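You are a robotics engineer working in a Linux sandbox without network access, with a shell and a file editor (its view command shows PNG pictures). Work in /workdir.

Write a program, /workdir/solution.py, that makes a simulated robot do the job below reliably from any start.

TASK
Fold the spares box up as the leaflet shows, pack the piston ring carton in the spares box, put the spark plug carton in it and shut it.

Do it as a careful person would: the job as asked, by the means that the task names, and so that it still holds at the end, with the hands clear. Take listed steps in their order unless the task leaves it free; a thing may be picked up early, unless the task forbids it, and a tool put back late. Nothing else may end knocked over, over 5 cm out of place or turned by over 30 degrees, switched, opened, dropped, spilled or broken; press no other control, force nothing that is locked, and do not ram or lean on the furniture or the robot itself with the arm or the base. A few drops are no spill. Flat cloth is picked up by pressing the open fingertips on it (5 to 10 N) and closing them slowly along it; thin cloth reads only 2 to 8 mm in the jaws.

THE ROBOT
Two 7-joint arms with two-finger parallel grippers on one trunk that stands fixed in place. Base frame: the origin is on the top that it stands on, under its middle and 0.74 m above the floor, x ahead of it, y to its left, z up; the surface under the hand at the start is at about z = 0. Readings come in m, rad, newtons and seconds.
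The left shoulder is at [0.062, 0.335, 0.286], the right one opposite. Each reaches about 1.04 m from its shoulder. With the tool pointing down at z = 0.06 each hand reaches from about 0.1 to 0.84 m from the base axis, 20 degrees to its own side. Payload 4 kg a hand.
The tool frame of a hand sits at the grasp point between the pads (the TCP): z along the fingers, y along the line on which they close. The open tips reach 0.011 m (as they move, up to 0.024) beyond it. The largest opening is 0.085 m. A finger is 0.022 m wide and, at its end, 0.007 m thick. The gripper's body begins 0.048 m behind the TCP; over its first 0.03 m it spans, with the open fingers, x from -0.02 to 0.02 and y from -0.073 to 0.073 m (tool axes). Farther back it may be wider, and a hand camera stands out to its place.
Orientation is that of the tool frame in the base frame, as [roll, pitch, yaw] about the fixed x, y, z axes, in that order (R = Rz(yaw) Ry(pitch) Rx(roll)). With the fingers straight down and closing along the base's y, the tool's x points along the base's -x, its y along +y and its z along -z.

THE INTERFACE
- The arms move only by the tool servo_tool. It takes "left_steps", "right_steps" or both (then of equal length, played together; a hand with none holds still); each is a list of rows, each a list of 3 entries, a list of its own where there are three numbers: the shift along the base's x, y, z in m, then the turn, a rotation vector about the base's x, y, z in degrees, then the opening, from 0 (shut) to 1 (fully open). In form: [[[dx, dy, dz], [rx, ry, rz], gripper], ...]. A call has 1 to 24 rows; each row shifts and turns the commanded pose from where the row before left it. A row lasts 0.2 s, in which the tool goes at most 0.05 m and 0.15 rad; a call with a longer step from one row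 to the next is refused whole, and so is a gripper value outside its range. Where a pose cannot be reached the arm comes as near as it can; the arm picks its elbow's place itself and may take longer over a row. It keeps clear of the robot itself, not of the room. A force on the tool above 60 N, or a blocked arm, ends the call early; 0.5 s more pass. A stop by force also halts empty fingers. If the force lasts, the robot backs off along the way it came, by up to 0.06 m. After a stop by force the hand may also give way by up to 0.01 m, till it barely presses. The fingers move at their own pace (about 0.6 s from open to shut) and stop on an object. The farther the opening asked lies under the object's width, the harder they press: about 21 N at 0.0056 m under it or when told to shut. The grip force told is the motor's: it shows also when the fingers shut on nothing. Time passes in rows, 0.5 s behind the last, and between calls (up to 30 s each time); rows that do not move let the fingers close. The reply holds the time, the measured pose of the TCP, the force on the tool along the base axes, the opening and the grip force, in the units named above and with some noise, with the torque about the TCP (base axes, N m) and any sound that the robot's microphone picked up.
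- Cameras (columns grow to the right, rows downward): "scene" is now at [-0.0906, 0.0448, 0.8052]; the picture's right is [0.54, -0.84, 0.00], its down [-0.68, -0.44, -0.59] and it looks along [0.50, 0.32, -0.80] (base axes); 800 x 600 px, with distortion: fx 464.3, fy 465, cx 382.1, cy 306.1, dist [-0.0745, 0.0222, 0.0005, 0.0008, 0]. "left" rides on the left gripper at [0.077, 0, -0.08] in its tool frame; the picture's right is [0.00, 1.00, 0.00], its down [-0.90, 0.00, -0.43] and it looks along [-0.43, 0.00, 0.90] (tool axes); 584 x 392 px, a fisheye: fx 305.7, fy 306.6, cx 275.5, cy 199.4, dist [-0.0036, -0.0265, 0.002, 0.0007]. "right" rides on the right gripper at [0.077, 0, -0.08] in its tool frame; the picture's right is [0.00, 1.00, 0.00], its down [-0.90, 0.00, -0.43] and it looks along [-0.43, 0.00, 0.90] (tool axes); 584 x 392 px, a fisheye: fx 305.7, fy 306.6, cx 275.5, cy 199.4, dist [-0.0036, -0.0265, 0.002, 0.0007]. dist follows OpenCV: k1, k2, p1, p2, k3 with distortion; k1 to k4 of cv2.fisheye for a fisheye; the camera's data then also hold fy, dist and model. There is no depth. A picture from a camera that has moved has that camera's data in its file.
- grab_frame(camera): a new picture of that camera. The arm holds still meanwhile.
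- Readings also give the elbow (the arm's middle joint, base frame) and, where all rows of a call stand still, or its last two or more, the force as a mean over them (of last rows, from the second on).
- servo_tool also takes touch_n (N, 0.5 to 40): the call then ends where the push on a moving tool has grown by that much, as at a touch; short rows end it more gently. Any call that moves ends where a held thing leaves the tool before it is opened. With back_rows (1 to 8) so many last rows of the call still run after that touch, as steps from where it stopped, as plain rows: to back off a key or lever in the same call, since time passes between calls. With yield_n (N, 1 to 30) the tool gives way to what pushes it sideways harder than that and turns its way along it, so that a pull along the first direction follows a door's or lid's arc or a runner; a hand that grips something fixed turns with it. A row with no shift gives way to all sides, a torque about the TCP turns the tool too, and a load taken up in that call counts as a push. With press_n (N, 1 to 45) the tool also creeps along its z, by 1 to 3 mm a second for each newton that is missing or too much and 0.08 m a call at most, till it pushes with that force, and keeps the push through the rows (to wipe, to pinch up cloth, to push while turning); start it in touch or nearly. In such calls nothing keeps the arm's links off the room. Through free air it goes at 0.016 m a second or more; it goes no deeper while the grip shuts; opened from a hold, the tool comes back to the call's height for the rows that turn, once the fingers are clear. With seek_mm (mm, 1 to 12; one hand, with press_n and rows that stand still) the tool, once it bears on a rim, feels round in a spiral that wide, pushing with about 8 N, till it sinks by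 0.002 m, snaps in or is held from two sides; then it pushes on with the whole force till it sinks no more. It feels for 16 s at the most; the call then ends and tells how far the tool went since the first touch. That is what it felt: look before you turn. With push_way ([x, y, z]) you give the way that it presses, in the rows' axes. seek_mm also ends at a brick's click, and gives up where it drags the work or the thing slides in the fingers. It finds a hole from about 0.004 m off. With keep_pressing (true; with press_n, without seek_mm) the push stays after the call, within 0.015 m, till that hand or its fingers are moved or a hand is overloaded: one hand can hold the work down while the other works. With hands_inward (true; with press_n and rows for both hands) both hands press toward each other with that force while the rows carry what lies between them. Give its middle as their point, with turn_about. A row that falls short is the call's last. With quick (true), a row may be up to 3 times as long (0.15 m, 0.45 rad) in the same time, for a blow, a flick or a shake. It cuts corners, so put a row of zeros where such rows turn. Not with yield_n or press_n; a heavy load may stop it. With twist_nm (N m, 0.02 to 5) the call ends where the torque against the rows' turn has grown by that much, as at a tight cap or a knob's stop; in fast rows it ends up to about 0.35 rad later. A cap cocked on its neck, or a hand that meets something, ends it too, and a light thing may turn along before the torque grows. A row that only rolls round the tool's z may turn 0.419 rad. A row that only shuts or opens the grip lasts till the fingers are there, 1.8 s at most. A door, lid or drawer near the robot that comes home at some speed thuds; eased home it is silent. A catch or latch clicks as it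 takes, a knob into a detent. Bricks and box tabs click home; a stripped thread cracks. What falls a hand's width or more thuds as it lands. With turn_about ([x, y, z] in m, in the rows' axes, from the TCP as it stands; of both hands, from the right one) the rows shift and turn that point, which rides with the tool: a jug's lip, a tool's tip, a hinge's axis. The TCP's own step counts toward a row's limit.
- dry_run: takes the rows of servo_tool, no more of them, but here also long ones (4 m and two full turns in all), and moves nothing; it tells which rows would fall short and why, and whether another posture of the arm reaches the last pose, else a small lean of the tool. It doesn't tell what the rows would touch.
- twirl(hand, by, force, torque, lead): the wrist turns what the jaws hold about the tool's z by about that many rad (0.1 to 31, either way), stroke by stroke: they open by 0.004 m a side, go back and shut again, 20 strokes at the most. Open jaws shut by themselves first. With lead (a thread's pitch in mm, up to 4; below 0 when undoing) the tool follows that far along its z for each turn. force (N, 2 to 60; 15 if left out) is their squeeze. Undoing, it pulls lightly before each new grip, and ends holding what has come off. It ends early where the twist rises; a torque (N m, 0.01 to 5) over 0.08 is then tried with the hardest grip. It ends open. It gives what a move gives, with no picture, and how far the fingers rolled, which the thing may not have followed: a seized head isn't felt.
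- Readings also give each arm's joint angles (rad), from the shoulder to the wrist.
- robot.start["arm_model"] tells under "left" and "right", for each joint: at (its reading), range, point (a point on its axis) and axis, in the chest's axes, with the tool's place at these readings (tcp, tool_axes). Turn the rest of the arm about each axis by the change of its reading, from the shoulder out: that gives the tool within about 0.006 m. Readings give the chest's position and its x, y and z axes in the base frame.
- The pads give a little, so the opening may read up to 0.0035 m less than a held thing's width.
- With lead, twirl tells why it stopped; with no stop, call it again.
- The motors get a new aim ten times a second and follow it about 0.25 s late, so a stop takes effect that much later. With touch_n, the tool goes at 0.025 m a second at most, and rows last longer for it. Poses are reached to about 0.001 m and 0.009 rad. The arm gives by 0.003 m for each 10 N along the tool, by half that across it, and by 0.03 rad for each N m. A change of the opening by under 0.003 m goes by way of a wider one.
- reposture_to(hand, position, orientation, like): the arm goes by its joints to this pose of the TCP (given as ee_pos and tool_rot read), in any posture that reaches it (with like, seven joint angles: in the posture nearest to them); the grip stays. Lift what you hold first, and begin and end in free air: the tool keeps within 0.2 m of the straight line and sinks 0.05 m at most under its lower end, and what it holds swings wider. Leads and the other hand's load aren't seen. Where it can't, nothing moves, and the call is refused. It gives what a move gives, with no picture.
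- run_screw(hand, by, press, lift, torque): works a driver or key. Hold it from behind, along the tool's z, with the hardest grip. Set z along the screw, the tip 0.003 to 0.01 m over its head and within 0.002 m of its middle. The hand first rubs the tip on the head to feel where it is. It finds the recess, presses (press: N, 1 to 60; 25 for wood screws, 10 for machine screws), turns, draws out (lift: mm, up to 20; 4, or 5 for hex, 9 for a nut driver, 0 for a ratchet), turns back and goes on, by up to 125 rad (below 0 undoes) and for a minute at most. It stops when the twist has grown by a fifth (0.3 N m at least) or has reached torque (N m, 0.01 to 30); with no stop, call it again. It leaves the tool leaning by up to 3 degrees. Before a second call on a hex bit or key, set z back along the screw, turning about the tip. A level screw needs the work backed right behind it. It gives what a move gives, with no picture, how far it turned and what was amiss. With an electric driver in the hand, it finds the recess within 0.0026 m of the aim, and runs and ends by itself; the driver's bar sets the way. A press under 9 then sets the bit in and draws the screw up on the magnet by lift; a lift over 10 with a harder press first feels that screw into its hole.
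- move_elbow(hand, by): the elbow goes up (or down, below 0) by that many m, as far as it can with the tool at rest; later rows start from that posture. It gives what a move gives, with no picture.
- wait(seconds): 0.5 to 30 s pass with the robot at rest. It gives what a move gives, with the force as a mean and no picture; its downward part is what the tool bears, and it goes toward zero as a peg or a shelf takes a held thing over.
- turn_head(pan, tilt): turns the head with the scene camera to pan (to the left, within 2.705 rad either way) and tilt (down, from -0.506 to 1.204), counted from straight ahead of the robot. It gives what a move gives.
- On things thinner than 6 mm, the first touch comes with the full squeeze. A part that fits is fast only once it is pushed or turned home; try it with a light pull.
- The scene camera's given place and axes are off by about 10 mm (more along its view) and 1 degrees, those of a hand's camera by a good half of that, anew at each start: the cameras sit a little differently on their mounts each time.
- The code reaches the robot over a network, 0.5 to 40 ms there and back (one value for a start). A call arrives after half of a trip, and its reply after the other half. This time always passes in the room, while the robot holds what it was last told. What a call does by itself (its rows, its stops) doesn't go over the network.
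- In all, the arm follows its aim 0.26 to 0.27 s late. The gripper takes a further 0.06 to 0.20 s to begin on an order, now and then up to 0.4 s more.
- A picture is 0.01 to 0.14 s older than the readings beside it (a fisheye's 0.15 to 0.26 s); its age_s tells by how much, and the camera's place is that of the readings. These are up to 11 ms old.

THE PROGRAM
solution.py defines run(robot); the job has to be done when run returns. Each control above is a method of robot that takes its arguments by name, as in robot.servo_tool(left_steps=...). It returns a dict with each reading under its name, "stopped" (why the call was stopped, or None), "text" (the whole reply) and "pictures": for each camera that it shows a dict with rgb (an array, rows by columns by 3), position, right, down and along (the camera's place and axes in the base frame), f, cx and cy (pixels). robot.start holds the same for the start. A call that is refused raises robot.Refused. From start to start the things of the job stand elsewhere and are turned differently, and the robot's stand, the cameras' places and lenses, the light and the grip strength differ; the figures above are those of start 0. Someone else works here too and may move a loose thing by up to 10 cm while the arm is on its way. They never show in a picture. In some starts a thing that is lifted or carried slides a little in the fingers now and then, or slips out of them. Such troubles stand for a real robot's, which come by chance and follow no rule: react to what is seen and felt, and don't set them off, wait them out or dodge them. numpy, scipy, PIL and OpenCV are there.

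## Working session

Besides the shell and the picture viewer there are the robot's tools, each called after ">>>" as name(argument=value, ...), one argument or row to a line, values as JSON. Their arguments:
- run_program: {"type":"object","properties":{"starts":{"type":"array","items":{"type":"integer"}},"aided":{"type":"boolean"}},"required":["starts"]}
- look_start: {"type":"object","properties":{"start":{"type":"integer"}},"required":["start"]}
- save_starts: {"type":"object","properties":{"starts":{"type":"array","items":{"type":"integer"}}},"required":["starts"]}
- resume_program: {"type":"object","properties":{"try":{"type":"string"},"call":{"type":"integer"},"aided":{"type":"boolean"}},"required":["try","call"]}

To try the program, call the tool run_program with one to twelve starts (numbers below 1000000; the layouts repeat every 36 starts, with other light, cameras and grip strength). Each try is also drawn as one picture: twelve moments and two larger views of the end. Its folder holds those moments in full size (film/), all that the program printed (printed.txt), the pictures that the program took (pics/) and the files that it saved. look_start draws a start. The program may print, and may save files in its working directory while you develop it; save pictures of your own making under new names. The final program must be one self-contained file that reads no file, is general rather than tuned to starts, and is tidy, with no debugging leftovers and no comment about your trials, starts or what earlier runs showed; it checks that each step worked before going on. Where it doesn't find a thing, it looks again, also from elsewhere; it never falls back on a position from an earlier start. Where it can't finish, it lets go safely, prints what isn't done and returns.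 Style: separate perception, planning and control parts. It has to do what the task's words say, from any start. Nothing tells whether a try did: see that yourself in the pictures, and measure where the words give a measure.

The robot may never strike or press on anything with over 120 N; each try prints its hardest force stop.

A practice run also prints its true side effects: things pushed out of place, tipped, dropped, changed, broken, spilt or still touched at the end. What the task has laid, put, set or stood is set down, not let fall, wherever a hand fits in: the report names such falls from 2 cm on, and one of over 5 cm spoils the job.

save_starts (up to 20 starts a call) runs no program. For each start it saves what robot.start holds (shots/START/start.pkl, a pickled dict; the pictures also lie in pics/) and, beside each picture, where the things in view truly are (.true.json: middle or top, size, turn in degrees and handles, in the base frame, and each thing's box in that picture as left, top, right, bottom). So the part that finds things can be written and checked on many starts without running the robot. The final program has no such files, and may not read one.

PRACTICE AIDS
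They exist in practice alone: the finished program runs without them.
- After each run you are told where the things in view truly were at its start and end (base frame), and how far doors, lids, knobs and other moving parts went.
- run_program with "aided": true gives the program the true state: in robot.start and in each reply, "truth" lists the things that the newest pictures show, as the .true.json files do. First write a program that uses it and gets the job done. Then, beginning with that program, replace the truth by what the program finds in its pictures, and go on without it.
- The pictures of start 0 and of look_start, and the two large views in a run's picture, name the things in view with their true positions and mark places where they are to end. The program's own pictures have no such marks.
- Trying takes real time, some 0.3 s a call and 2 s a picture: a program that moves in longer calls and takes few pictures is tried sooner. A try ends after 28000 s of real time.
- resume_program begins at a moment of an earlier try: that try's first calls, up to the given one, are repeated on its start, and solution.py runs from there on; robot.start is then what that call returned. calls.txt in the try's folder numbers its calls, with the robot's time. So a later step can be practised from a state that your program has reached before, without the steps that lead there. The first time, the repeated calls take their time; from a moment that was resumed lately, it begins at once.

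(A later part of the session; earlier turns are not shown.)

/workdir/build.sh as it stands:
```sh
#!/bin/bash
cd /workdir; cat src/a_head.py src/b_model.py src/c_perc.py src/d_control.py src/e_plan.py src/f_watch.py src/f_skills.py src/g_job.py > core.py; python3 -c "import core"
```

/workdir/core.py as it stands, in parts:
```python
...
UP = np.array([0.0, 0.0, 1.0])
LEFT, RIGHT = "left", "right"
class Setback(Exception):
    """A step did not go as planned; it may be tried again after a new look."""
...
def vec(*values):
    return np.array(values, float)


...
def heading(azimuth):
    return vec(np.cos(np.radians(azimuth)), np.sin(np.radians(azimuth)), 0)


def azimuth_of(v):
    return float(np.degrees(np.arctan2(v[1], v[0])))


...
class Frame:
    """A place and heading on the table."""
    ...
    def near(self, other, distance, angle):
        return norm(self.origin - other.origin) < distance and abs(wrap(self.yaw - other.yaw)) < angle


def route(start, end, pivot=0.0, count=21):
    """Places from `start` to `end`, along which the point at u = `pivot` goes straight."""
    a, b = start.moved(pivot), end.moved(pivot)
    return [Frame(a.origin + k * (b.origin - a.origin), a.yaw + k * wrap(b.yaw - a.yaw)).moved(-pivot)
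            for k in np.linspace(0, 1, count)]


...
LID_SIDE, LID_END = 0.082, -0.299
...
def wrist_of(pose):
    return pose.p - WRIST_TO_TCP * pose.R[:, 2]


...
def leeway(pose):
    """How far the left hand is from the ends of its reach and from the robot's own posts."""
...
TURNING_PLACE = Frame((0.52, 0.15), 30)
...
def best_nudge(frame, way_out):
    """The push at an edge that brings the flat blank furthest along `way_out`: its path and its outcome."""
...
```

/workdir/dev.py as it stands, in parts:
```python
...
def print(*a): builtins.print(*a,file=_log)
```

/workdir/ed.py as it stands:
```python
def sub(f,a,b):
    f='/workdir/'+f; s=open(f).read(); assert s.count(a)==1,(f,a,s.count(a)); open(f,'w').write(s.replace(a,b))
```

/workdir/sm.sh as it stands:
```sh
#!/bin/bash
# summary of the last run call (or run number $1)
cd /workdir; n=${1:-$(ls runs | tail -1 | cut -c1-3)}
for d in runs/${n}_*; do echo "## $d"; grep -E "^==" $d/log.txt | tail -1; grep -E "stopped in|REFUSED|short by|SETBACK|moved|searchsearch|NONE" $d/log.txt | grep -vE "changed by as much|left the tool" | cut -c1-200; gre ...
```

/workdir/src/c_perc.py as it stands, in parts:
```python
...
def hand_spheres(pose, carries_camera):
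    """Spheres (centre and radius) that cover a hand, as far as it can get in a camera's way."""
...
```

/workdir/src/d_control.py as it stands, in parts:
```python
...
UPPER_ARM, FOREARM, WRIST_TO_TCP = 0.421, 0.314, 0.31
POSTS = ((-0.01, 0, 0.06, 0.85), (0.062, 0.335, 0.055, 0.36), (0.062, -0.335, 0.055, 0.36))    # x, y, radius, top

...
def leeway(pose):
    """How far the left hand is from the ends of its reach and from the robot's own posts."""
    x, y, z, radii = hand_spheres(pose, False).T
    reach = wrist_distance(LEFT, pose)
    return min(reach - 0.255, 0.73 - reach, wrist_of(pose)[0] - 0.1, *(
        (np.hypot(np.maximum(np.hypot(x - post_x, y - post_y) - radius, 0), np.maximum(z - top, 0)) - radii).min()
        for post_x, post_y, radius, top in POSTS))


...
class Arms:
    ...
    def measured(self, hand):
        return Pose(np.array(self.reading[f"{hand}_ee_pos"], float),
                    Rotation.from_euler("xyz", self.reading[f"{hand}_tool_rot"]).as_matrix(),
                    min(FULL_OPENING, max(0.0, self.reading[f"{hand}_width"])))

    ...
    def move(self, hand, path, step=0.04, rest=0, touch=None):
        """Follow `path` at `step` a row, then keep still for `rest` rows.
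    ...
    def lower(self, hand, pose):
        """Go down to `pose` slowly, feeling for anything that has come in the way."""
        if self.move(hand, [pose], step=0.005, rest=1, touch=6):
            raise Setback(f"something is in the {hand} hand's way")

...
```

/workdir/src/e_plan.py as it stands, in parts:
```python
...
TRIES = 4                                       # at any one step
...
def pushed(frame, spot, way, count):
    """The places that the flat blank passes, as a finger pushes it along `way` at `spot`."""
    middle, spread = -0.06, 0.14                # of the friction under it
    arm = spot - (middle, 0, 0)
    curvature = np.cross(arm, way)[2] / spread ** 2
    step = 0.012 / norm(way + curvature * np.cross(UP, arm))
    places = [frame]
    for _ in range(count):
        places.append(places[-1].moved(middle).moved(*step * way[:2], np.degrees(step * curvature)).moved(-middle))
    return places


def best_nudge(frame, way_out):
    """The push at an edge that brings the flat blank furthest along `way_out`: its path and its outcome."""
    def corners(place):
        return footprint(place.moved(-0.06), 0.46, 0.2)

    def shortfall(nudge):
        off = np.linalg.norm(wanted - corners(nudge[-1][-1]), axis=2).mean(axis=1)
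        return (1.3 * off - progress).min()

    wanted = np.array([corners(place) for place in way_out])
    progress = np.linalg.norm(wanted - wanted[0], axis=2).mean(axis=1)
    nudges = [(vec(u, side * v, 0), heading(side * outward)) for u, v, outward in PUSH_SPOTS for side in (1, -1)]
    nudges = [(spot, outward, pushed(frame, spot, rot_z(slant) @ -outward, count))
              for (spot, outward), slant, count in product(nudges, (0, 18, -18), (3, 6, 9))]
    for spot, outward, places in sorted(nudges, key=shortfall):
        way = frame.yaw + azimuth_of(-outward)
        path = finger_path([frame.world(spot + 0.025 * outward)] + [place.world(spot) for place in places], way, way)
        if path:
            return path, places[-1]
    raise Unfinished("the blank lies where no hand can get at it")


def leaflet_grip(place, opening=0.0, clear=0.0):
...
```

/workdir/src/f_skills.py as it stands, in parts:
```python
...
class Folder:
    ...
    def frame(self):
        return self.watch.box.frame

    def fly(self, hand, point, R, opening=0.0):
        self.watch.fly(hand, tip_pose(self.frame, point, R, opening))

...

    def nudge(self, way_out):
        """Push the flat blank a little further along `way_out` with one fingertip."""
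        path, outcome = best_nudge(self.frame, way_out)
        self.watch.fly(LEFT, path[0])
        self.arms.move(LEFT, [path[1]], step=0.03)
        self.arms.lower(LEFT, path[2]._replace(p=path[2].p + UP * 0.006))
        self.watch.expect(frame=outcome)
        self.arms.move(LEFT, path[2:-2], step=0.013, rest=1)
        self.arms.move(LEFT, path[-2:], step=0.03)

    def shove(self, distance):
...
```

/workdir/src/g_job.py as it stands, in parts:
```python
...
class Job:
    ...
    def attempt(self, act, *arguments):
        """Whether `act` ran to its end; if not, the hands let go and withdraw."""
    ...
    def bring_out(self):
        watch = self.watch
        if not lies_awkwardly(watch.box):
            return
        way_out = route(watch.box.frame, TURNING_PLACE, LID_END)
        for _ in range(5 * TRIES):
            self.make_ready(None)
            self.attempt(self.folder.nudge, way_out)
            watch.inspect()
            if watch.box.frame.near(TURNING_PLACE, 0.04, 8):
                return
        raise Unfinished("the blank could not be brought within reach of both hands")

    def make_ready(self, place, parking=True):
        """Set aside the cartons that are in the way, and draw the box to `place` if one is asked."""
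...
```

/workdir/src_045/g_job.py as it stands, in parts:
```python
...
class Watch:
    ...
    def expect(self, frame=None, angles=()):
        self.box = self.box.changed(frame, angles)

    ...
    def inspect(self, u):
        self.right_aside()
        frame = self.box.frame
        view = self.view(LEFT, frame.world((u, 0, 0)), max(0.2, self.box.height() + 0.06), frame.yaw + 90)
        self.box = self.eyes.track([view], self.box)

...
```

>>> run_program(
  starts=[4,40,76],
  aided=true,
)

```text
start 4: the program ran to its end; ended at 485 s after 196 calls; force stops 0; side effects: none; picture: runs/065_start4/film.png
truly, at the start (base frame, m): spares box middle [0.061, -0.174, 0.002], turned 179.0 degrees; piston ring carton middle [0.118, 0.08, 0.009], turned 126.0 degrees; spares box inside top [0.061, -0.176, 0.003], turned 179.0 degrees; spark plug carton middle [0.044, 0.241, 0.011], turned -25.0 degrees; idle screw middle [0.433, -0.502, 0.079], turned to 180.0 degrees (shut 0.0, open 540.0); pilot jet middle [0.445, -0.465, 0.083], turned -70.0 degrees; throttle lever middle [0.42, -0.493, 0.047], turned to -0.0 degrees (shut 0.0, open 75.0); choke knob middle [0.398, -0.468, 0.054], slid to 0.0 (shut 0.0, open 0.013); float bowl middle [0.522, -0.646, 0.02], turned -48.0 degrees; fallen leaf middle [0.434, -0.702, 0.001], turned -120.0 degrees; stripped carburettor middle [0.443, -0.458, 0.046], turned -70.0 degrees; float pin middle [0.503, -0.574, 0.001], turned -37.0 degrees; jet needle middle [0.52, -0.539, 0.001], turned -44.0 degrees; fallen leaf middle [0.502, -0.739, 0.001], turned -95.0 degrees; box leaflet middle [0.351, 0.041, 0.133], turned -101.0 degrees; big screwdriver middle [0.256, -0.611, 0.013], turned 33.0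 degrees
truly, at the end (base frame, m): spares box middle [0.504, 0.112, 0.002], turned 125.0 degrees; piston ring carton middle [0.705, 0.035, 0.009], turned -135.0 degrees; spares box inside top [0.503, 0.111, 0.003], turned 125.0 degrees; spark plug carton middle [0.044, 0.241, 0.011], turned -25.0 degrees; spares box left side middle [0.568, 0.02, 0.002], turned to 0.1 degrees (shut 90.0, open 0.0); pebble middle [0.644, -0.117, 0.001], turned 61.0 degrees; spares box left back ear middle [0.489, -0.035, 0.002], turned to 0.2 degrees (shut 90.0, open 0.0); spares box right side middle [0.453, 0.185, 0.027], turned to 85.8 degrees (shut 90.0, open 0.0); spares box left front ear middle [0.648, 0.076, 0.002], turned to 0.0 degrees (shut 90.0, open 0.0); spares box back wall middle [0.424, 0.057, 0.002], turned to 0.0 degrees (shut 90.0, open 0.0); spares box front wall middle [0.584, 0.168, 0.002], turned to 0.0 degrees (shut 90.0, open 0.0); spares box right back ear middle [0.371, 0.134, 0.027], turned to -10.8 degrees (shut 90.0, open 0.0); spares box right front ear middle [0.53, 0.245, 0.027], turned to -10.8 degrees (shut 90.0, open 0.0); spares box wall top middle [0.608, 0.184, 0.002], turned to 0.0 degrees (shut 90.0, open 0.0); throttle slide middle [0.622, -0.238, 0.018], turned -108.0 degrees; spares box left lid wing middle [0.404, -0.081, 0.002], turned to 0.1 degrees (shut 90.0, open 0.0)
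truly, parts that move: idle screw turns from 0 (shut) to 540 (open) degrees: 180 at the start, 180 to 180 on the way, 180 at the end; throttle lever turns from 0 (shut) to 75 (open) degrees: -0 at the start, -0 to -0 on the way, -0 at the end; choke knob slides from 0 (shut) to 13 (open) mm: 0 at the start, 0 to 0 on the way, 0 at the end; spares box left front ear turns from 90 (shut) to 0 (open) degrees: -0 at the start, -0 to -0 on the way, 0 at the end; spares box left back ear turns from 90 (shut) to 0 (open) degrees: 0 at the start, 0 to 0.2 on the way, 0.2 at the end; spares box left side turns from 90 (shut) to 0 (open) degrees: -0 at the start, -0 to 0.1 on the way, 0.1 at the end; spares box left lid wing turns from 90 (shut) to 0 (open) degrees: 0 at the start, 0 to 0.1 on the way, 0.1 at the end; spares box back wall turns from 90 (shut) to 0 (open) degrees: -0 at the start, -0 to 0.1 on the way, 0 at the end

start 40: the program ran to its end; ended at 558 s after 218 calls; force stops 0; side effects: none; picture: runs/065_start40/film.png
truly, at the start (base frame, m): spares box middle [0.061, -0.174, 0.002], turned 179.0 degrees; piston ring carton middle [0.118, 0.08, 0.009], turned 126.0 degrees; spares box inside top [0.061, -0.176, 0.003], turned 179.0 degrees; spark plug carton middle [0.044, 0.241, 0.011], turned -25.0 degrees; idle screw middle [0.433, -0.502, 0.079], turned to 180.0 degrees (shut 0.0, open 540.0); pilot jet middle [0.445, -0.465, 0.083], turned -70.0 degrees; throttle lever middle [0.42, -0.493, 0.047], turned to -0.0 degrees (shut 0.0, open 75.0); choke knob middle [0.398, -0.468, 0.054], slid to 0.0 (shut 0.0, open 0.013); float bowl middle [0.522, -0.646, 0.02], turned -48.0 degrees; stripped carburettor middle [0.443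, -0.458, 0.046], turned -70.0 degrees; fallen leaf middle [0.434, -0.702, 0.001], turned -120.0 degrees; jet needle middle [0.52, -0.539, 0.001], turned -44.0 degrees; fallen leaf middle [0.502, -0.738, 0.001], turned -95.0 degrees; box leaflet middle [0.351, 0.041, 0.133], turned -101.0 degrees; short screwdriver middle [0.615, -0.563, 0.01], turned -90.0 degrees; big screwdriver middle [0.257, -0.611, 0.013], turned 33.0 degrees
truly, at the end (base frame, m): spares box middle [0.508, 0.148, 0.002], turned 127.0 degrees; piston ring carton middle [0.708, 0.037, 0.009], turned -135.0 degrees; spares box inside top [0.507, 0.147, 0.003], turned 127.0 degrees; spark plug carton middle [0.044, 0.241, 0.011], turned -25.0 degrees; spares box left side middle [0.576, 0.058, 0.002], turned to 0.1 degrees (shut 90.0, open 0.0); spares box left back ear middle [0.498, 0.0, 0.002], turned to 0.2 degrees (shut 90.0, open 0.0); spares box right side middle [0.455, 0.218, 0.027], turned to 86.2 degrees (shut 90.0, open 0.0); spares box back wall middle [0.431, 0.089, 0.002], turned to 0.0 degrees (shut 90.0, open 0.0); spares box front wall middle [0.586, 0.206, 0.002], turned to 0.0 degrees (shut 90.0, open 0.0); spares box right back ear middle [0.375, 0.165, 0.027], turned to -11.7 degrees (shut 90.0, open 0.0); spares box right front ear middle [0.529, 0.281, 0.027], turned to -11.8 degrees (shut 90.0, open 0.0); spares box left front ear middle [0.653, 0.117, 0.002], turned to 0.1 degrees (shut 90.0, open 0.0); spares box wall top middle [0.609, 0.224, 0.002], turned to 0.0 degrees (shut 90.0, open 0.0); spares box left lid wing middle [0.416, -0.049, 0.002], turned to 0.1 degrees (shut 90.0, open 0.0); throttle slide middle [0.622, -0.238, 0.018], turned -108.0 degrees;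 spares box inner wall middle [0.631, 0.241, 0.002], turned to 0.0 degrees (shut 90.0, open 0.0)
truly, parts that move: idle screw turns from 0 (shut) to 540 (open) degrees: 180 at the start, 180 to 180 on the way, 180 at the end; throttle lever turns from 0 (shut) to 75 (open) degrees: -0 at the start, -0 to -0 on the way, -0 at the end; choke knob slides from 0 (shut) to 13 (open) mm: 0 at the start, 0 to 0 on the way, 0 at the end; spares box left front ear turns from 90 (shut) to 0 (open) degrees: -0 at the start, -0 to 0.1 on the way, 0.1 at the end; spares box left side turns from 90 (shut) to 0 (open) degrees: -0 at the start, -0 to 0.1 on the way, 0.1 at the end; spares box left back ear turns from 90 (shut) to 0 (open) degrees: 0 at the start, 0 to 0.2 on the way, 0.2 at the end; spares box left lid wing turns from 90 (shut) to 0 (open) degrees: 0 at the start, 0 to 0.1 on the way, 0.1 at the end; spares box back wall turns from 90 (shut) to 0 (open) degrees: -0 at the start, -0 to 0.1 on the way, 0 at the end

start 76: the program ran to its end; ended at 536 s after 230 calls; force stops 0; side effects: none; picture: runs/065_start76/film.png
truly, at the start (base frame, m): spares box middle [0.061, -0.174, 0.002], turned 179.0 degrees; piston ring carton middle [0.118, 0.08, 0.009], turned 126.0 degrees; spares box inside top [0.061, -0.176, 0.003], turned 179.0 degrees; spark plug carton middle [0.044, 0.241, 0.011], turned -25.0 degrees; idle screw middle [0.433, -0.502, 0.079], turned to 180.0 degrees (shut 0.0, open 540.0); box leaflet middle [0.351, 0.041, 0.133], turned -101.0 degrees; pilot jet middle [0.445, -0.465, 0.083], turned -70.0 degrees; throttle lever middle [0.42, -0.493, 0.047], turned to -0.0 degrees (shut 0.0, open 75.0); choke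 knob middle [0.398, -0.468, 0.054], slid to 0.0 (shut 0.0, open 0.013); stripped carburettor middle [0.443, -0.458, 0.046], turned -70.0 degrees; float bowl middle [0.522, -0.646, 0.02], turned -48.0 degrees; fallen leaf middle [0.434, -0.702, 0.001], turned -120.0 degrees; float pin middle [0.503, -0.574, 0.001], turned -37.0 degrees; throttle slide middle [0.622, -0.238, 0.018], turned -108.0 degrees; jet needle middle [0.52, -0.539, 0.001], turned -44.0 degrees; fallen leaf middle [0.502, -0.738, 0.001], turned -95.0 degrees
truly, at the end (base frame, m): spares box middle [0.276, 0.002, 0.002], turned 156.0 degrees; piston ring carton middle [0.704, 0.032, 0.009], turned -136.0 degrees; spares box inside top [0.275, 0.001, 0.003], turned 156.0 degrees; spark plug carton middle [0.044, 0.241, 0.011], turned -25.0 degrees; spares box left side middle [0.379, -0.043, 0.002], turned to 0.0 degrees (shut 90.0, open 0.0); spares box back wall middle [0.237, -0.087, 0.002], turned to 0.0 degrees (shut 90.0, open 0.0); spares box front wall middle [0.315, 0.091, 0.002], turned to -0.0 degrees (shut 90.0, open 0.0); spares box wall top middle [0.327, 0.118, 0.002], turned to 0.0 degrees (shut 90.0, open 0.0); spares box left back ear middle [0.34, -0.131, 0.002], turned to 0.1 degrees (shut 90.0, open 0.0); spares box right side middle [0.173, 0.048, 0.002], turned to -0.0 degrees (shut 90.0, open 0.0); spares box left front ear middle [0.418, 0.047, 0.002], turned to 0.1 degrees (shut 90.0, open 0.0); spares box inner wall middle [0.338, 0.144, 0.002], turned to 0.0 degrees (shut 90.0, open 0.0); spares box right back ear middle [0.135, -0.041, 0.002], turned to 0.3 degrees (shut 90.0, open 0.0); spares box right front ear middle [0.213, 0.137, 0.002], turned to 0.3 degrees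 (shut 90.0, open 0.0); spares box lid middle [0.2, -0.171, 0.002], turned to 0.0 degrees (shut 90.0, open 0.0); spares box left lid wing middle [0.291, -0.214, 0.002], turned to 0.0 degrees (shut 90.0, open 0.0)
truly, parts that move: idle screw turns from 0 (shut) to 540 (open) degrees: 180 at the start, 180 to 180 on the way, 180 at the end; throttle lever turns from 0 (shut) to 75 (open) degrees: -0 at the start, -0 to -0 on the way, -0 at the end; choke knob slides from 0 (shut) to 13 (open) mm: 0 at the start, 0 to 0 on the way, 0 at the end; spares box left front ear turns from 90 (shut) to 0 (open) degrees: -0 at the start, -0 to 0.1 on the way, 0.1 at the end; spares box left side turns from 90 (shut) to 0 (open) degrees: -0 at the start, -0 to -0 on the way, 0 at the end; spares box left back ear turns from 90 (shut) to 0 (open) degrees: 0 at the start, 0 to 0.1 on the way, 0.1 at the end; spares box left lid wing turns from 90 (shut) to 0 (open) degrees: 0 at the start, 0 to 0 on the way, 0 at the end; spares box back wall turns from 90 (shut) to 0 (open) degrees: -0 at the start, -0 to -0 on the way, 0 at the end
```

```bash
cd /workdir && ./sm.sh | grep -v "moved box leaflet"; grep -v "moved box leaflet" runs/065_start4/log.txt | sed -n '32,200p' | cut -c1-200
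```

```text
## runs/065_start4
== the far side 382s fs=86 ffe=-11 fbe=-11
  SEE 1 searchsearchsearchsearch err(1.6,-0.6,-0.0d) ag0.88
  SEE 1 searchsearchsearchsearch err(1.2,-0.3,-0.6d) ag0.97
  SEE 1 searchsearchsearchsearch err(0.9,-0.0,0.3d) ag0.97
## runs/065_start40
== the far side 464s fs=86 ffe=-12 fbe=-12
  SEE 1 searchsearchsearchsearch err(-1.2,-0.2,0.0d) ag0.90
  SEE 1 searchsearchsearchsearch err(0.4,0.4,0.6d) ag0.86
  SEE 1 searchsearchsearchsearch err(0.6,0.4,0.5d) ag0.98
  SEE 1 searchsearchsearchsearch err(-0.1,0.7,0.3d) ag0.98
  SEE 1 searchsearchsearchsearch err(0.3,0.3,0.7d) ag0.98
  SEE 1 searchsearchsearchsearch err(0.4,0.3,0.7d) ag0.99
  SEE 1 searchsearchsearchsearch err(0.3,0.3,0.6d) ag0.99
## runs/065_start76
== getting the blank within reach 423s 
  SEE 1 searchsearchsearchsearch err(-0.8,0.6,-0.8d) ag0.92
  SEE 1 searchsearchsearchsearch err(-0.7,1.2,0.2d) ag0.87
112 258s bring_out/nudge l(-316,-83,73) left hand out of reach, approached as far as the arm can: row 1 (row 1: the arm would meet the other arm; short by 0.006 m and 0.0 rad)
  SETBACK the left hand was stopped or fell short
113 259s withdraw/shift l(-316,-82,74) left hand out of reach, approached as far as the arm can: row 1 (row 1: the arm would meet the other arm; short by 0.014 m and 0.0 rad)
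  SETBACK the left hand was stopped or fell short
120 277s bring_out/nudge l(-317,-87,74) left hand out of reach, approached as far as the arm can: row 1 (row 1: the arm would meet the other arm; short by 0.009 m and 0.0 rad)
  SETBACK the left hand was stopped or fell short
122 278s withdraw/shift l(-317,-85,76) left hand out of reach, approached as far as the arm can: row 1 (row 1: the arm would meet the other arm; short by 0.013 m and 0.0 rad)
  SETBACK the left hand was stopped or fell short
128 296s bring_out/nudge l(-318,-85,72) left hand out of reach, approached as far as the arm can: row 1 (row 1: the arm would meet the other arm; short by 0.01 m and 0.0 rad)
  SETBACK the left hand was stopped or fell short
130 297s withdraw/shift l(-318,-85,72) left hand out of reach, approached as far as the arm can: row 1 (row 1: the arm would meet the other arm; short by 0.014 m and 0.0 rad)
  SETBACK the left hand was stopped or fell short
136 314s bring_out/nudge l(-327,-50,72) left hand out of reach, approached as far as the arm can: row 2 (row 2: the arm would meet the other arm; short by 0.005 m and 0.0 rad)
  SETBACK the left hand was stopped or fell short
137 315s withdraw/shift l(-327,-50,73) left hand out of reach, approached as far as the arm can: row 1 (row 1: the arm would meet the other arm; short by 0.012 m and 0.0 rad)
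  SETBACK the left hand was stopped or fell short
144 333s bring_out/nudge l(-327,-50,72) left hand out of reach, approached as far as the arm can: row 2 (row 2: the arm would meet the other arm; short by 0.004 m and 0.0 rad)
  SETBACK the left hand was stopped or fell short
146 335s withdraw/shift l(-327,-49,74) left hand out of reach, approached as far as the arm can: row 1 (row 1: the arm would meet the other arm; short by 0.012 m and 0.0 rad)
  SETBACK the left hand was stopped or fell short
152 352s bring_out/nudge l(-327,-51,74) left hand out of reach, approached as far as the arm can: row 2 (row 2: the arm would meet the other arm; short by 0.005 m and 0.0 rad)
  SETBACK the left hand was stopped or fell short
154 353s withdraw/shift l(-327,-52,75) left hand out of reach, approached as far as the arm can: row 1 (row 1: the arm would meet the other arm; short by 0.014 m and 0.0 rad)
  SETBACK the left hand was stopped or fell short
160 371s bring_out/nudge l(-328,-49,72) left hand out of reach, approached as far as the arm can: row 2 (row 2: the arm would meet the other arm; short by 0.007 m and 0.0 rad)
  SETBACK the left hand was stopped or fell short
161 372s withdraw/shift l(-328,-49,72) left hand out of reach, approached as far as the arm can: row 1 (row 1: the arm would meet the other arm; short by 0.013 m and 0.0 rad)
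  SETBACK the left hand was stopped or fell short
168 389s bring_out/nudge l(-317,-83,73) left hand out of reach, approached as far as the arm can: row 1 (row 1: the arm would meet the other arm; short by 0.007 m and 0.0 rad)
  SETBACK the left hand was stopped or fell short
170 391s withdraw/shift l(-317,-83,72) left hand out of reach, approached as far as the arm can: row 1 (row 1: the arm would meet the other arm; short by 0.014 m and 0.0 rad)
  SETBACK the left hand was stopped or fell short
176 408s bring_out/nudge l(-328,-48,72) left hand out of reach, approached as far as the arm can: row 2 (row 2: the arm would meet the other arm; short by 0.003 m and 0.0 rad)
  SETBACK the left hand was stopped or fell short
177 409s withdraw/shift l(-327,-48,74) left hand out of reach, approached as far as the arm can: row 1 (row 1: the arm would meet the other arm; short by 0.011 m and 0.0 rad)
  SETBACK the left hand was stopped or fell short
184 427s bring_out/nudge l(-327,-50,73) left hand out of reach, approached as far as the arm can: row 2 (row 2: the arm would meet the other arm; short by 0.004 m and 0.0 rad)
  SETBACK the left hand was stopped or fell short
186 428s withdraw/shift l(-327,-50,74) left hand out of reach, approached as far as the arm can: row 1 (row 1: the arm would meet the other arm; short by 0.01 m and 0.0 rad)
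  SETBACK the left hand was stopped or fell short
192 445s bring_out/nudge l(-317,-85,74) left hand out of reach, approached as far as the arm can: row 1 (row 1: the arm would meet the other arm; short by 0.007 m and 0.0 rad)
  SETBACK the left hand was stopped or fell short
193 446s withdraw/shift l(-317,-85,74) left hand out of reach, approached as far as the arm can: row 1 (row 1: the arm would meet the other arm; short by 0.014 m and 0.0 rad)
  SETBACK the left hand was stopped or fell short
200 464s bring_out/nudge l(-327,-51,73) left hand out of reach, approached as far as the arm can: row 2 (row 2: the arm would meet the other arm; short by 0.004 m and 0.0 rad)
  SETBACK the left hand was stopped or fell short
202 466s withdraw/shift l(-328,-50,75) left hand out of reach, approached as far as the arm can: row 1 (row 1: the arm would meet the other arm; short by 0.013 m and 0.0 rad)
  SETBACK the left hand was stopped or fell short
208 483s bring_out/nudge l(-317,-84,71) left hand out of reach, approached as far as the arm can: row 1 (row 1: the arm would meet the other arm; short by 0.007 m and 0.0 rad)
  SETBACK the left hand was stopped or fell short
209 483s withdraw/shift l(-316,-85,73) left hand out of reach, approached as far as the arm can: row 1 (row 1: the arm would meet the other arm; short by 0.011 m and 0.0 rad)
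  SETBACK the left hand was stopped or fell short
216 501s bring_out/nudge l(-326,-50,74) left hand out of reach, approached as far as the arm can: row 2 (row 2: the arm would meet the other arm; short by 0.005 m and 0.0 rad)
  SETBACK the left hand was stopped or fell short
218 503s withdraw/shift l(-326,-50,73) left hand out of reach, approached as far as the arm can: row 1 (row 1: the arm would meet the other arm; short by 0.014 m and 0.0 rad)
  SETBACK the left hand was stopped or fell short
FAILED getting the blank within reach Traceback (most recent call last):
    raise Unfinished("the blank could not be brought within reach of both hands")
core.Unfinished: the blank could not be brought within reach of both hands
  LEAFLET 0.106 [0.354 0.038] -10 ([0.351, 0.041, 0.133], -11.0, 0)
26 49s move_leaflet/carry_leaflet l(264,-382,304) w85 box(7,-2,-1d) 
27 53s carry_leaflet/lower l(219,-343,252) w85 box(7,-2,-1d) 
28 56s carry_leaflet/set_opening l(212,-337,244) w3 box(7,-2,-1d) 
29 57s move_leaflet/carry_leaflet l(214,-338,313) F(0,-0,-3) w3 box(7,-2,-1d) 
30 59s move_leaflet/carry_leaflet l(342,-445,313) F(0,-0,-3) w3 box(7,-2,-1d) 
31 61s move_leaflet/carry_leaflet l(472,-548,311) F(1,0,-2) w3 box(7,-2,-1d) 
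32 63s move_leaflet/carry_leaflet l(595,-643,313) F(1,1,-3) w3 box(7,-2,-1d) 
33 65s move_leaflet/carry_leaflet l(711,-736,312) F(0,0,-2) w3 box(7,-2,-1d) 
34 67s move_leaflet/carry_leaflet l(823,-830,311) F(1,-0,-3) w3 box(7,-2,-1d) 
35 71s carry_leaflet/shift l(822,-829,244) w3 box(7,-2,-1d) stopped in row 16 (left hand): the force on the tool changed by as much as was asked; the commanded pose now lies on the row's line, as far 
36 73s carry_leaflet/set_opening l(821,-825,247) w60 box(7,-2,-1d) 
37 74s carry_leaflet/shift l(832,-751,316) w60 box(7,-2,-1d) 
38 76s hover_over_leaflet/fly l(832,-723,341) w85 box(7,-2,-1d) 
39 0s move_leaflet/hover_over_leaflet v039_left.pkl box(7,-2,-1d)
  LEAFLET 0.079 [0.905 0.611] 115 ([0.905, 0.602, 0.133], 115.0, 0)
40 82s fly/fly l(156,-310,241) w20 box(7,-2,-1d) 
41 84s fly/fly l(-50,-182,215) box(7,-2,-1d) 
42 0s find_blank/measure_blank v042_left.pkl box(7,-2,-1d)
43 88s fly/fly l(-50,-181,216) box(7,-2,-1d) 
44 0s find_blank/measure_blank v044_left.pkl box(7,-2,-1d)
45 91s fly/fly l(59,-181,174) box(7,-2,-1d) 
46 93s measure_blank/straighten 1.19 0.52 0.01 1.53 -0.00 1.10 -0.40 like 1.20 0.52 0.00 1.52 0.00 1.10 -0.41 off 0.5 box(7,-2,-1d) 
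47 0s find_blank/measure_blank v047_left.pkl box(7,-2,-1d)
  FIT measure_blank err(1.2,-1.2,-0.5d) ag0.88/101 ag0.84/101 ag0.86/83
== finding the blank 78s 
48 97s fly/fly l(363,-492,214) 
49 0s find_cartons/look_over_table v049_left.pkl
50 100s fly/fly l(268,-586,216) 
51 0s find_cartons/look_over_table v051_left.pkl
52 104s fly/fly l(279,-191,216) 
53 0s find_cartons v053_left.pkl
== finding the cartons 90s 
54 107s fly/fly l(364,-492,220) 
55 0s park/look_over_table v055_left.pkl
56 110s fly/fly l(269,-586,215) 
57 0s park/look_over_table v057_left.pkl
58 115s fly/fly l(256,-52,85) w85 
59 0s pick/hover_over v059_left.pkl
  CARTON piston 0.23 off 1 -0d 
60 117s fly/fly l(254,-51,84) w85 
61 0s pick/hover_over v061_left.pkl
  CARTON piston 0.22 off 1 -0d 
62 119s fly/fly l(254,-48,69) w67 
63 122s carry/pick l(254,-48,7.8) w67 
64 124s pick/set_opening l(254,-49,4.6) w49 
65 128s bring/fly l(223,-638,39) w49 
66 131s carry/set_down l(223,-638,5.0) w49 stopped in row 9 (left hand): the force on the tool changed by as much as was asked; the commanded pose now lies on the row's line, as far along as the tool 
67 132s set_down/set_opening l(223,-638,6.6) w58 
68 134s set_down/shift l(224,-639,72) w58 
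69 138s fly/fly l(5.4,-180,189) 
70 140s inspect/straighten 1.22 0.61 -0.00 1.33 0.00 1.21 -1.23 like 1.23 0.62 0.00 1.31 0.00 1.22 -1.23 off 0.5 
71 0s make_ready/inspect v071_left.pkl
  SEE 1 search err(1.6,-0.9,-0.5d) ag0.86
72 145s fly/fly l(10,-173,74) box(-2,1,1d) 
73 148s bring_out/nudge l(2.0,166,76) box(-2,1,1d) 
74 151s nudge/lower l(-0.0,167,11) box(-2,1,1d) 
75 154s bring_out/nudge l(-1.8,142,5.8) box(-23,60,15d) 
76 157s bring_out/nudge l(78,-64,76) box(-23,60,15d) 
77 162s fly/fly l(27,-89,187) box(-23,61,15d) 
78 0s bring_out/inspect v078_left.pkl box(-23,61,15d)
  SEE 1 search err(1.4,-1.1,0.2d) ag0.86
79 168s fly/fly l(-7.7,-150,96) 
80 170s fly/fly l(-11,-148,77) 
81 173s bring_out/nudge l(-44,168,74) box(-2,1,-0d) 
82 176s nudge/lower l(-45,170,12) box(-2,1,-0d) 
83 179s bring_out/nudge l(-46,145,10.0) F(0,0,3) box(-8,30,7d) 
84 182s bring_out/nudge l(23,-41,78) box(-8,30,7d) 
85 187s fly/fly l(14,-51,166) box(-8,30,7d) 
86 189s fly/fly l(13,-52,187) box(-8,30,7d) 
87 0s bring_out/inspect v087_left.pkl box(-8,30,7d)
  SEE 1 searchsearchsearchsearch err(1.6,-0.6,-0.0d) ag0.88
88 196s fly/fly l(-263,-152,76) box(-2,1,0d) 
89 197s bring_out/nudge l(-273,-120,74) box(-2,1,0d) 
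90 200s nudge/lower l(-273,-116,10) box(-2,1,0d) 
91 203s bring_out/nudge l(-250,-107,4.8) box(2,1,-2d) 
92 204s bring_out/nudge l(-246,-133,76) box(2,1,-2d) 
93 209s fly/fly l(8.5,-102,186) box(2,1,-2d) 
94 0s bring_out/inspect v094_left.pkl box(2,1,-2d)
  SEE 1 search err(1.4,-0.4,0.1d) ag0.87
95 214s fly/fly l(-5.4,-98,74) 
96 216s bring_out/nudge l(-46,166,75) 
97 220s nudge/lower l(-45,166,11) 
98 223s bring_out/nudge l(-46,142,5.6) F(-2,1,2) box(-34,81,13d) 
99 225s bring_out/nudge l(8.3,12,76) box(-34,81,13d) 
100 229s fly/fly l(0.5,-20,185) box(-34,81,13d) 
101 232s inspect/straighten 1.09 0.47 -0.06 1.57 0.03 1.10 2.40 like 1.14 0.47 0.00 1.56 0.00 1.11 2.41 off 0.2 box(-34,81,13d) 
102 0s bring_out/inspect v102_left.pkl box(-34,81,13d)
  SEE 1 search err(0.8,-0.6,0.2d) ag0.86
103 238s fly/fly l(3.0,-83,74) 
104 240s bring_out/nudge l(-45,167,73) 
105 243s nudge/lower l(-46,168,10.0) 
106 246s bring_out/nudge l(-47,141,5.5) F(-1,2,3) box(-27,72,11d) 
107 249s bring_out/nudge l(9.1,27,74) box(-27,72,11d) 
108 253s fly/fly l(0.3,-20,186) box(-27,72,11d) 
109 0s bring_out/inspect v109_left.pkl box(-27,72,11d)
  SEE 1 search err(0.7,-0.7,0.3d) ag0.85
110 259s fly/fly l(9.7,-53,74) 
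111 261s bring_out/nudge l(-43,167,75) 
112 264s nudge/lower l(-44,166,11) 
113 267s bring_out/nudge l(-46,141,5.3) F(-1,1,4) box(-31,78,12d) 
114 269s bring_out/nudge l(1.2,55,74) box(-31,78,12d) 
115 274s fly/fly l(0.9,-20,186) box(-31,78,12d) 
116 0s bring_out/inspect v116_left.pkl box(-31,78,12d)
  SEE 1 search err(1.1,-0.6,0.2d) ag0.87
117 280s fly/fly l(-232,-112,101) 
118 283s fly/fly l(-303,-117,77) 
119 284s bring_out/nudge l(-328,-35,78) 
120 287s nudge/lower l(-329,-36,14) 
121 289s bring_out/nudge l(-304,-35,8.5) box(-11,-2,3d) 
122 291s bring_out/nudge l(-276,-120,77) box(-11,-2,3d) 
123 294s fly/fly l(8.2,-38,187) box(-11,-2,3d) 
124 297s inspect/straighten 1.12 0.37 -0.00 1.72 -0.00 1.05 -1.12 like 1.14 0.38 0.00 1.71 0.00 1.05 -1.14 off 0.5 box(-11,-2,3d) 
125 0s bring_out/inspect v125_left.pkl box(-11,-2,3d)
  SEE 1 search err(1.0,-0.0,-0.3d) ag0.90
126 301s fly/fly l(-305,-120,77) 
127 302s bring_out/nudge l(-330,-35,77) 
128 305s nudge/lower l(-328,-35,14) 
129 308s bring_out/nudge l(-305,-34,8.5) F(-0,-1,2) box(-66,-18,7d) 
130 310s bring_out/nudge l(-257,-137,75) box(-66,-18,7d) 
131 314s fly/fly l(3.3,-25,187) box(-66,-18,7d) 
132 0s bring_out/inspect v132_left.pkl box(-66,-18,7d)
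  SEE 1 search err(1.6,0.3,-0.3d) ag0.92
133 320s fly/fly l(-162,-86,93) box(-2,-0,0d) 
134 321s fly/fly l(-200,-99,77) box(-2,-0,0d) 
135 324s bring_out/nudge l(-272,118,75) 
136 327s nudge/lower l(-273,117,13) 
137 330s bring_out/nudge l(-249,106,9.9) F(-3,1,5) box(-39,22,6d) 
138 332s bring_out/nudge l(-176,-37,77) box(-39,22,6d) 
139 336s fly/fly l(0.6,-22,185) box(-39,22,6d) 
140 340s inspect/straighten 0.86 0.29 -0.04 1.85 0.01 1.00 2.70 like 0.91 0.30 0.00 1.84 0.00 1.00 2.69 off 0.5 box(-39,22,6d) 
141 0s bring_out/inspect v141_left.pkl box(-39,22,6d)
  SEE 1 searchsearchsearchsearch err(1.2,-0.3,-0.6d) ag0.97
142 346s fly/fly l(-199,-67,76) 
143 348s bring_out/nudge l(-274,119,72) 
144 351s nudge/lower l(-272,118,10) 
145 354s bring_out/nudge l(-250,108,4.6) F(-2,1,3) box(2,-0,2d) 
146 356s bring_out/nudge l(-187,2.0,73) box(3,-1,2d) 
147 360s fly/fly l(0.3,-17,185) box(3,-1,2d) 
148 0s bring_out/inspect v148_left.pkl box(3,-1,2d)
  SEE 1 search err(1.0,-0.2,0.2d) ag0.96
149 366s fly/fly l(-133,-8.7,111) 
150 370s fly/fly l(-208,-3.7,70) 
151 371s bring_out/nudge l(-271,118,70) 
152 375s nudge/lower l(-272,118,7.7) 
153 378s bring_out/nudge l(-250,106,2.4) F(-2,1,3) box(4,1,2d) 
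154 379s bring_out/nudge l(-218,66,71) box(5,1,2d) 
155 384s fly/fly l(0.4,-20,185) box(5,1,2d) 
156 388s inspect/straighten 0.53 0.38 0.04 1.72 -0.02 1.04 -3.00 like 0.52 0.38 0.00 1.72 0.00 1.04 -3.03 off 0.4 box(5,1,2d) 
157 0s bring_out/inspect v157_left.pkl box(5,1,2d)
  SEE 1 search err(0.9,-0.5,-0.1d) ag0.96
158 393s fly/fly l(-237,64,73) 
159 394s bring_out/nudge l(-273,116,72) 
160 397s nudge/lower l(-272,118,7.9) 
161 401s bring_out/nudge l(-250,106,3.6) box(-15,2,10d) 
162 402s bring_out/nudge l(-239,98,73) box(-15,2,10d) 
163 407s fly/fly l(1.3,-19,189) box(-15,2,10d) 
164 0s bring_out/inspect v164_left.pkl box(-15,2,10d)
  SEE 1 searchsearchsearchsearch err(0.9,-0.0,0.3d) ag0.97
165 413s fly/fly l(76,135,95) 
166 415s fly/fly l(89,170,73) 
167 416s bring_out/nudge l(90,171,73) 
168 419s nudge/lower l(91,172,9.1) 
169 422s bring_out/nudge l(88,147,3.6) box(-13,-9,6d) 
170 424s bring_out/nudge l(86,145,73) box(-13,-9,6d) 
171 429s fly/fly l(16,8.8,168) box(-13,-9,6d) 
172 431s fly/fly l(0.2,-22,187) box(-13,-9,6d) 
173 0s bring_out/inspect v173_left.pkl box(-13,-9,6d)
  SEE 1 search err(0.7,0.3,-0.4d) ag0.97
```

```bash
cd /workdir && cat > t25.py <<'E'
from vt import *
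f=Frame((.276,.002),66); W=route(Frame((.061,-.174),89),TURNING_PLACE,LID_END)
path,g=best_nudge(f,W); R=path[0].R
print('lean %.0f to %.0f cam %.0f'%(np.degrees(np.arccos(-R[2,2])),azimuth_of(-R[:,2]),azimuth_of(R[:,0])))
for p in path[:4]:
    s=hand_spheres(p,False); d=np.hypot(s[:,0]-.062,s[:,1]+.335)
    print(np.round(p.p,3).tolist(),'leeway %.3f'%leeway(p),'tcp-post %.3f'%np.hypot(p.p[0]-.062,p.p[1]+.335),np.round(wrist_of(p),2).tolist(),np.round(s[np.argmin(d-s[:,3])],3).tolist())
E
python3 t25.py; grep -E "^(10[5-9]|11[0-4]) " runs/065_start76/q.txt;  grep -E "^(10[5-9]|11[0-4]) " runs/065_start76/log.txt | cut -c1-150; grep "bring_out/nudge" runs/065_start40/log.txt | awk 'NR%3==2' | cut -c1-100
```

```text
lean 12 to 44 cam 44
[0.237, -0.196, 0.096] leeway 0.134 tcp-post 0.223 [0.28, -0.15, 0.4] [0.251, -0.181, 0.193, 0.055]
[0.062, -0.196, 0.096] leeway 0.008 tcp-post 0.139 [0.11, -0.15, 0.4] [0.11, -0.226, 0.159, 0.024]
[0.062, -0.196, 0.026] leeway 0.008 tcp-post 0.139 [0.11, -0.15, 0.33] [0.11, -0.226, 0.089, 0.024]
[0.08, -0.178, 0.026] leeway 0.026 tcp-post 0.158 [0.13, -0.13, 0.33] [0.128, -0.208, 0.089, 0.024]
105 getting the blank within reach l 1.61 0.86 0.21 1.64 -0.51 1.07 0.67 r -0.08 0.34 -0.01 1.32 0.00 1.48 0.08
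106 getting the blank within reach l 1.38 0.87 0.27 1.64 -0.44 1.10 0.89 r -0.08 0.34 -0.01 1.32 0.00 1.48 0.08
107 getting the blank within reach l 1.22 0.83 0.34 1.42 -0.35 1.37 0.98 r -0.08 0.34 -0.01 1.32 0.00 1.48 0.08
108 getting the blank within reach l 1.01 0.50 -0.08 1.53 0.04 1.11 2.49 r -0.08 0.34 -0.01 1.32 0.00 1.48 0.08
110 getting the blank within reach l 1.46 1.00 0.48 0.91 -0.47 1.18 0.06 r -0.08 0.34 -0.01 1.32 0.00 1.48 0.08
111 getting the blank within reach l 1.45 1.19 0.58 0.57 -0.60 1.26 -0.78 r -0.08 0.34 -0.01 1.32 0.00 1.48 0.08
112 getting the blank within reach l 1.49 1.18 0.58 0.60 -0.59 1.24 -0.80 r -0.08 0.34 -0.01 1.32 0.00 1.48 0.08
113 getting the blank within reach l 1.49 1.18 0.58 0.60 -0.59 1.25 -0.80 r -0.08 0.34 -0.01 1.32 0.00 1.48 0.08
114 getting the blank within reach l 1.49 1.18 0.58 0.60 -0.59 1.25 -0.80 r -0.08 0.34 -0.01 1.32 0.00 1.48 0.08
105 240s nudge/lower l(-34,167,11) 
106 243s bring_out/nudge l(-36,145,6.2) F(-1,0,3) box(-13,15,5d) 
107 245s bring_out/nudge l(9.6,48,77) box(-13,15,5d) 
108 249s fly/fly l(1.1,-20,186) box(-13,15,5d) 
109 0s bring_out/inspect v109_left.pkl box(-13,15,5d)
110 255s fly/fly l(-235,-85,100) 
111 258s fly/fly l(-308,-100,73) 
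112 258s bring_out/nudge l(-316,-83,73) left hand out of reach, approached as far as the arm can: row 1 (row 1: the arm would meet the other arm; shor
113 259s withdraw/shift l(-316,-82,74) left hand out of reach, approached as far as the arm can: row 1 (row 1: the arm would meet the other arm; short
114 260s withdraw/shift r(-168,-335,320) 
76 156s bring_out/nudge l(-2.9,142,5.8) F(-2,2,4) box(-19,58,15d) 
84 181s bring_out/nudge l(-47,143,9.6) F(-1,2,4) box(-16,53,11d) 
92 204s bring_out/nudge l(-251,-103,5.3) box(2,2,-2d) 
99 224s bring_out/nudge l(-45,142,5.5) F(-0,1,2) box(-27,77,13d) 
106 246s bring_out/nudge l(-46,142,5.9) box(-27,76,12d) 
114 269s bring_out/nudge l(-46,142,5.4) F(-1,1,4) box(-21,62,11d) 
122 293s bring_out/nudge l(-305,-47,5.0) box(-3,7,5d) 
130 312s bring_out/nudge l(-245,114,6.3) F(-1,0,2) box(-51,24,5d) 
140 345s bring_out/nudge l(-46,144,5.7) F(-1,1,3) box(-37,87,13d) 
149 375s bring_out/nudge l(-57,140,6.3) F(-0,1,2) box(-22,53,10d) 
158 403s bring_out/nudge l(-246,106,3.3) F(-2,-1,4) box(-56,27,5d) 
167 431s bring_out/nudge l(-251,106,2.1) F(-2,2,3) box(3,3,3d) 
175 454s bring_out/nudge l(-249,105,2.3) box(-17,1,10d) 
182 473s bring_out/nudge l(-251,105,2.4) F(-2,-1,3) box(-17,2,11d) 
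191 496s bring_out/nudge l(44,147,5.1) F(-0,2,3) box(-10,3,5d) 
```

```bash
cd /workdir && python3 - <<'E'
from ed import sub
sub('src/e_plan.py','''def best_nudge(frame, way_out):
    """The push at an edge that brings the flat blank furthest along `way_out`: its path and its outcome."""
''','''def best_nudge(frame, way_out, passed_over):
    """The push at an edge that brings the flat blank furthest along `way_out`: its path and its outcome.

    So many of the best spots are `passed_over`.
    """
''')
sub('src/e_plan.py','''    nudges = [(vec(u, side * v, 0), heading(side * outward))''','''    nudges = [(vec(u, side * v, -0.001), heading(side * outward))''')
sub('src/e_plan.py','''    for spot, outward, places in sorted(nudges, key=shortfall):
''','''    usable = set()
    for spot, outward, places in sorted(nudges, key=shortfall):
''')
sub('src/e_plan.py','''        if path:
            return path, places[-1]
''','''        if path:
            usable.add(tuple(spot))
        if len(usable) > passed_over:
            return path, places[-1]
''')
sub('src/e_plan.py',"arm = spot - (middle, 0, 0)","arm = spot * (1, 1, 0) - (middle, 0, 0)")
sub('src/f_skills.py','''    def nudge(self, way_out):
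        """Push the flat blank a little further along `way_out` with one fingertip."""
        path, outcome = best_nudge(self.frame, way_out)
        self.watch.fly(LEFT, path[0])
        self.arms.move(LEFT, [path[1]], step=0.03)
        self.arms.lower(LEFT, path[2]._replace(p=path[2].p + UP * 0.006))
        self.watch.expect(frame=outcome)
        self.arms.move(LEFT, path[2:-2], step=0.013, rest=1)
        self.arms.move(LEFT, path[-2:], step=0.03)
''','''    def nudge(self, path, outcome):
        """Set a fingertip on the table beside the flat blank, and push it along."""
        arms = self.arms
        self.watch.fly(LEFT, path[0])
        arms.move(LEFT, [path[1]], step=0.03)
        arms.move(LEFT, [path[2]._replace(p=path[2].p - UP * 0.008)], step=0.005, touch=3)
        if arms.measured(LEFT).p[2] > path[2].p[2] + 0.008:
            raise Setback("something is in the finger's way")
        self.watch.expect(frame=outcome)
        arms.move(LEFT, path[2:-2], step=0.013, rest=1)
        arms.move(LEFT, path[-2:], step=0.03)
''')
sub('src/g_job.py','''        way_out = route(watch.box.frame, TURNING_PLACE, LID_END)
        for _ in range(5 * TRIES):
            self.make_ready(None)
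            self.attempt(self.folder.nudge, way_out)
            watch.inspect()
''','''        way_out, fruitless = route(watch.box.frame, TURNING_PLACE, LID_END), 0
        for _ in range(6 * TRIES):
            self.make_ready(None)
            before = watch.box.frame
            self.attempt(self.folder.nudge, *best_nudge(before, way_out, fruitless))
            watch.inspect()
            fruitless = fruitless + 1 if watch.box.frame.near(before, 0.01, 3) else 0
''')
sub('src/d_control.py','''POSTS = ((-0.01, 0, 0.06, 0.85), (0.062, 0.335, 0.055, 0.36), (0.062, -0.335, 0.055, 0.36))    # x, y, radius, top''','''# The trunk and the arms' upright parts: x, y, radius and top.
POSTS = ((-0.01, 0, 0.06, 0.85), (0.062, 0.335, 0.055, 0.36), (0.08, -0.335, 0.085, 0.6))''')
E
./build.sh; sed -i 's/best_nudge(f,W)/best_nudge(f,W,0)/' t21.py; python3 t21.py 2>&1 | head -12; grep -n "== \|bring_out/nudge" runs/065_start4/log.txt | head -4; cat runs/065_start4/calls.txt | sed -n 52,56p
```

```text
0 [-0.09, -0.13] 3 lean 40 to -1 cam -91 [0.093, -0.184] 84 1.6s
1 [-0.06, -0.17] 9 lean 40 to -6 cam 174 [0.179, -0.186] 65 1.1s
2 [0.33, -0.26] 9 lean 12 to 155 cam 155 [0.104, -0.142] 84 1.1s
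3 [-0.05, -0.17] 9 lean 40 to -6 cam 174 [0.207, -0.137] 70 0.2s
4 [0.22, -0.42] 9 lean 25 to 62 cam -1 [0.19, -0.035] 78 0.3s
5 [0.02, -0.09] 9 lean 25 to -42 cam -104 [0.3, -0.029] 74 0.3s
6 [0.2, -0.33] 9 lean 40 to 74 cam -16 [0.322, 0.026] 58 0.1s
7 [0.08, -0.14] 9 lean 12 to 36 cam 36 [0.413, 0.073] 49 0.0s
8 [0.16, -0.15] 9 lean 12 to 49 cam 49 [0.484, 0.126] 38 0.0s
9 [0.23, -0.09] 6 lean 12 to 38 cam 38 [0.522, 0.159] 28 0.0s
['piston ring carton']
[0.7 0.  0. ] 45.0 0.8554198741912842
64:== finding the blank 78s 
71:== finding the cartons 90s 
94:73 148s bring_out/nudge l(2.0,166,76) box(-2,1,1d) 
96:75 154s bring_out/nudge l(-1.8,142,5.8) box(-23,60,15d) 
52 104.0 s servo_tool
53 104.0 s grab_frame
54 107.4 s servo_tool
55 107.4 s grab_frame
56 109.5 s servo_tool
```

```bash
cd /workdir && python3 - <<'E'
from ed import sub
sub('src/d_control.py','''# The trunk and the arms' upright parts: x, y, radius and top.
POSTS = ((-0.01, 0, 0.06, 0.85), (0.062, 0.335, 0.055, 0.36), (0.08, -0.335, 0.085, 0.6))''','''# The trunk, the arms' bases and the idle right upper arm: x, y, radius, bottom and top.
POSTS = ((-0.01, 0, 0.06, 0, 0.85), (0.062, 0.335, 0.055, 0, 0.36), (0.062, -0.335, 0.055, 0, 0.36),
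         (0.13, -0.335, 0.08, 0.4, 0.7))''')
sub('src/d_control.py','''        (np.hypot(np.maximum(np.hypot(x - post_x, y - post_y) - radius, 0), np.maximum(z - top, 0)) - radii).min()
        for post_x, post_y, radius, top in POSTS))''','''        (np.hypot(np.maximum(np.hypot(x - post_x, y - post_y) - radius, 0), z - z.clip(bottom, top)) - radii).min()
        for post_x, post_y, radius, bottom, top in POSTS))''')
E
./build.sh; python3 t21.py 2>&1 | head -12; cat > solution.py <<'E'
import sys; sys.path.insert(0,'/workdir'); import harness
def run(robot): harness.go(robot)
E
```

```text
0 [-0.09, -0.17] 9 lean 40 to -1 cam -91 [0.147, -0.168] 69 0.4s
1 [0.16, -0.45] 9 lean 40 to 61 cam -5 [0.13, -0.067] 78 0.5s
2 [-0.04, -0.12] 9 lean 40 to -12 cam -102 [0.24, -0.06] 74 0.1s
3 [0.17, -0.37] 9 lean 40 to 74 cam -16 [0.259, 0.012] 60 0.2s
4 [0.03, -0.16] 9 lean 25 to 38 cam -52 [0.349, 0.063] 52 0.1s
5 [0.1, -0.07] 9 lean 12 to 30 cam -60 [0.445, 0.1] 43 0.0s
6 [0.17, -0.09] 9 lean 12 to 43 cam 43 [0.521, 0.145] 32 0.0s
['piston ring carton']
[0.7 0.  0. ] 45.0 0.8769710063934326
piston ring carton 0.010744224922357937 [0.118, 0.08, 0.0] 0.010744224922357937
spark plug carton -0.14378089621667153 [0.159, 0.076, 0.0] 0.027122196552673672
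lean 40 to -55 cam 59
```

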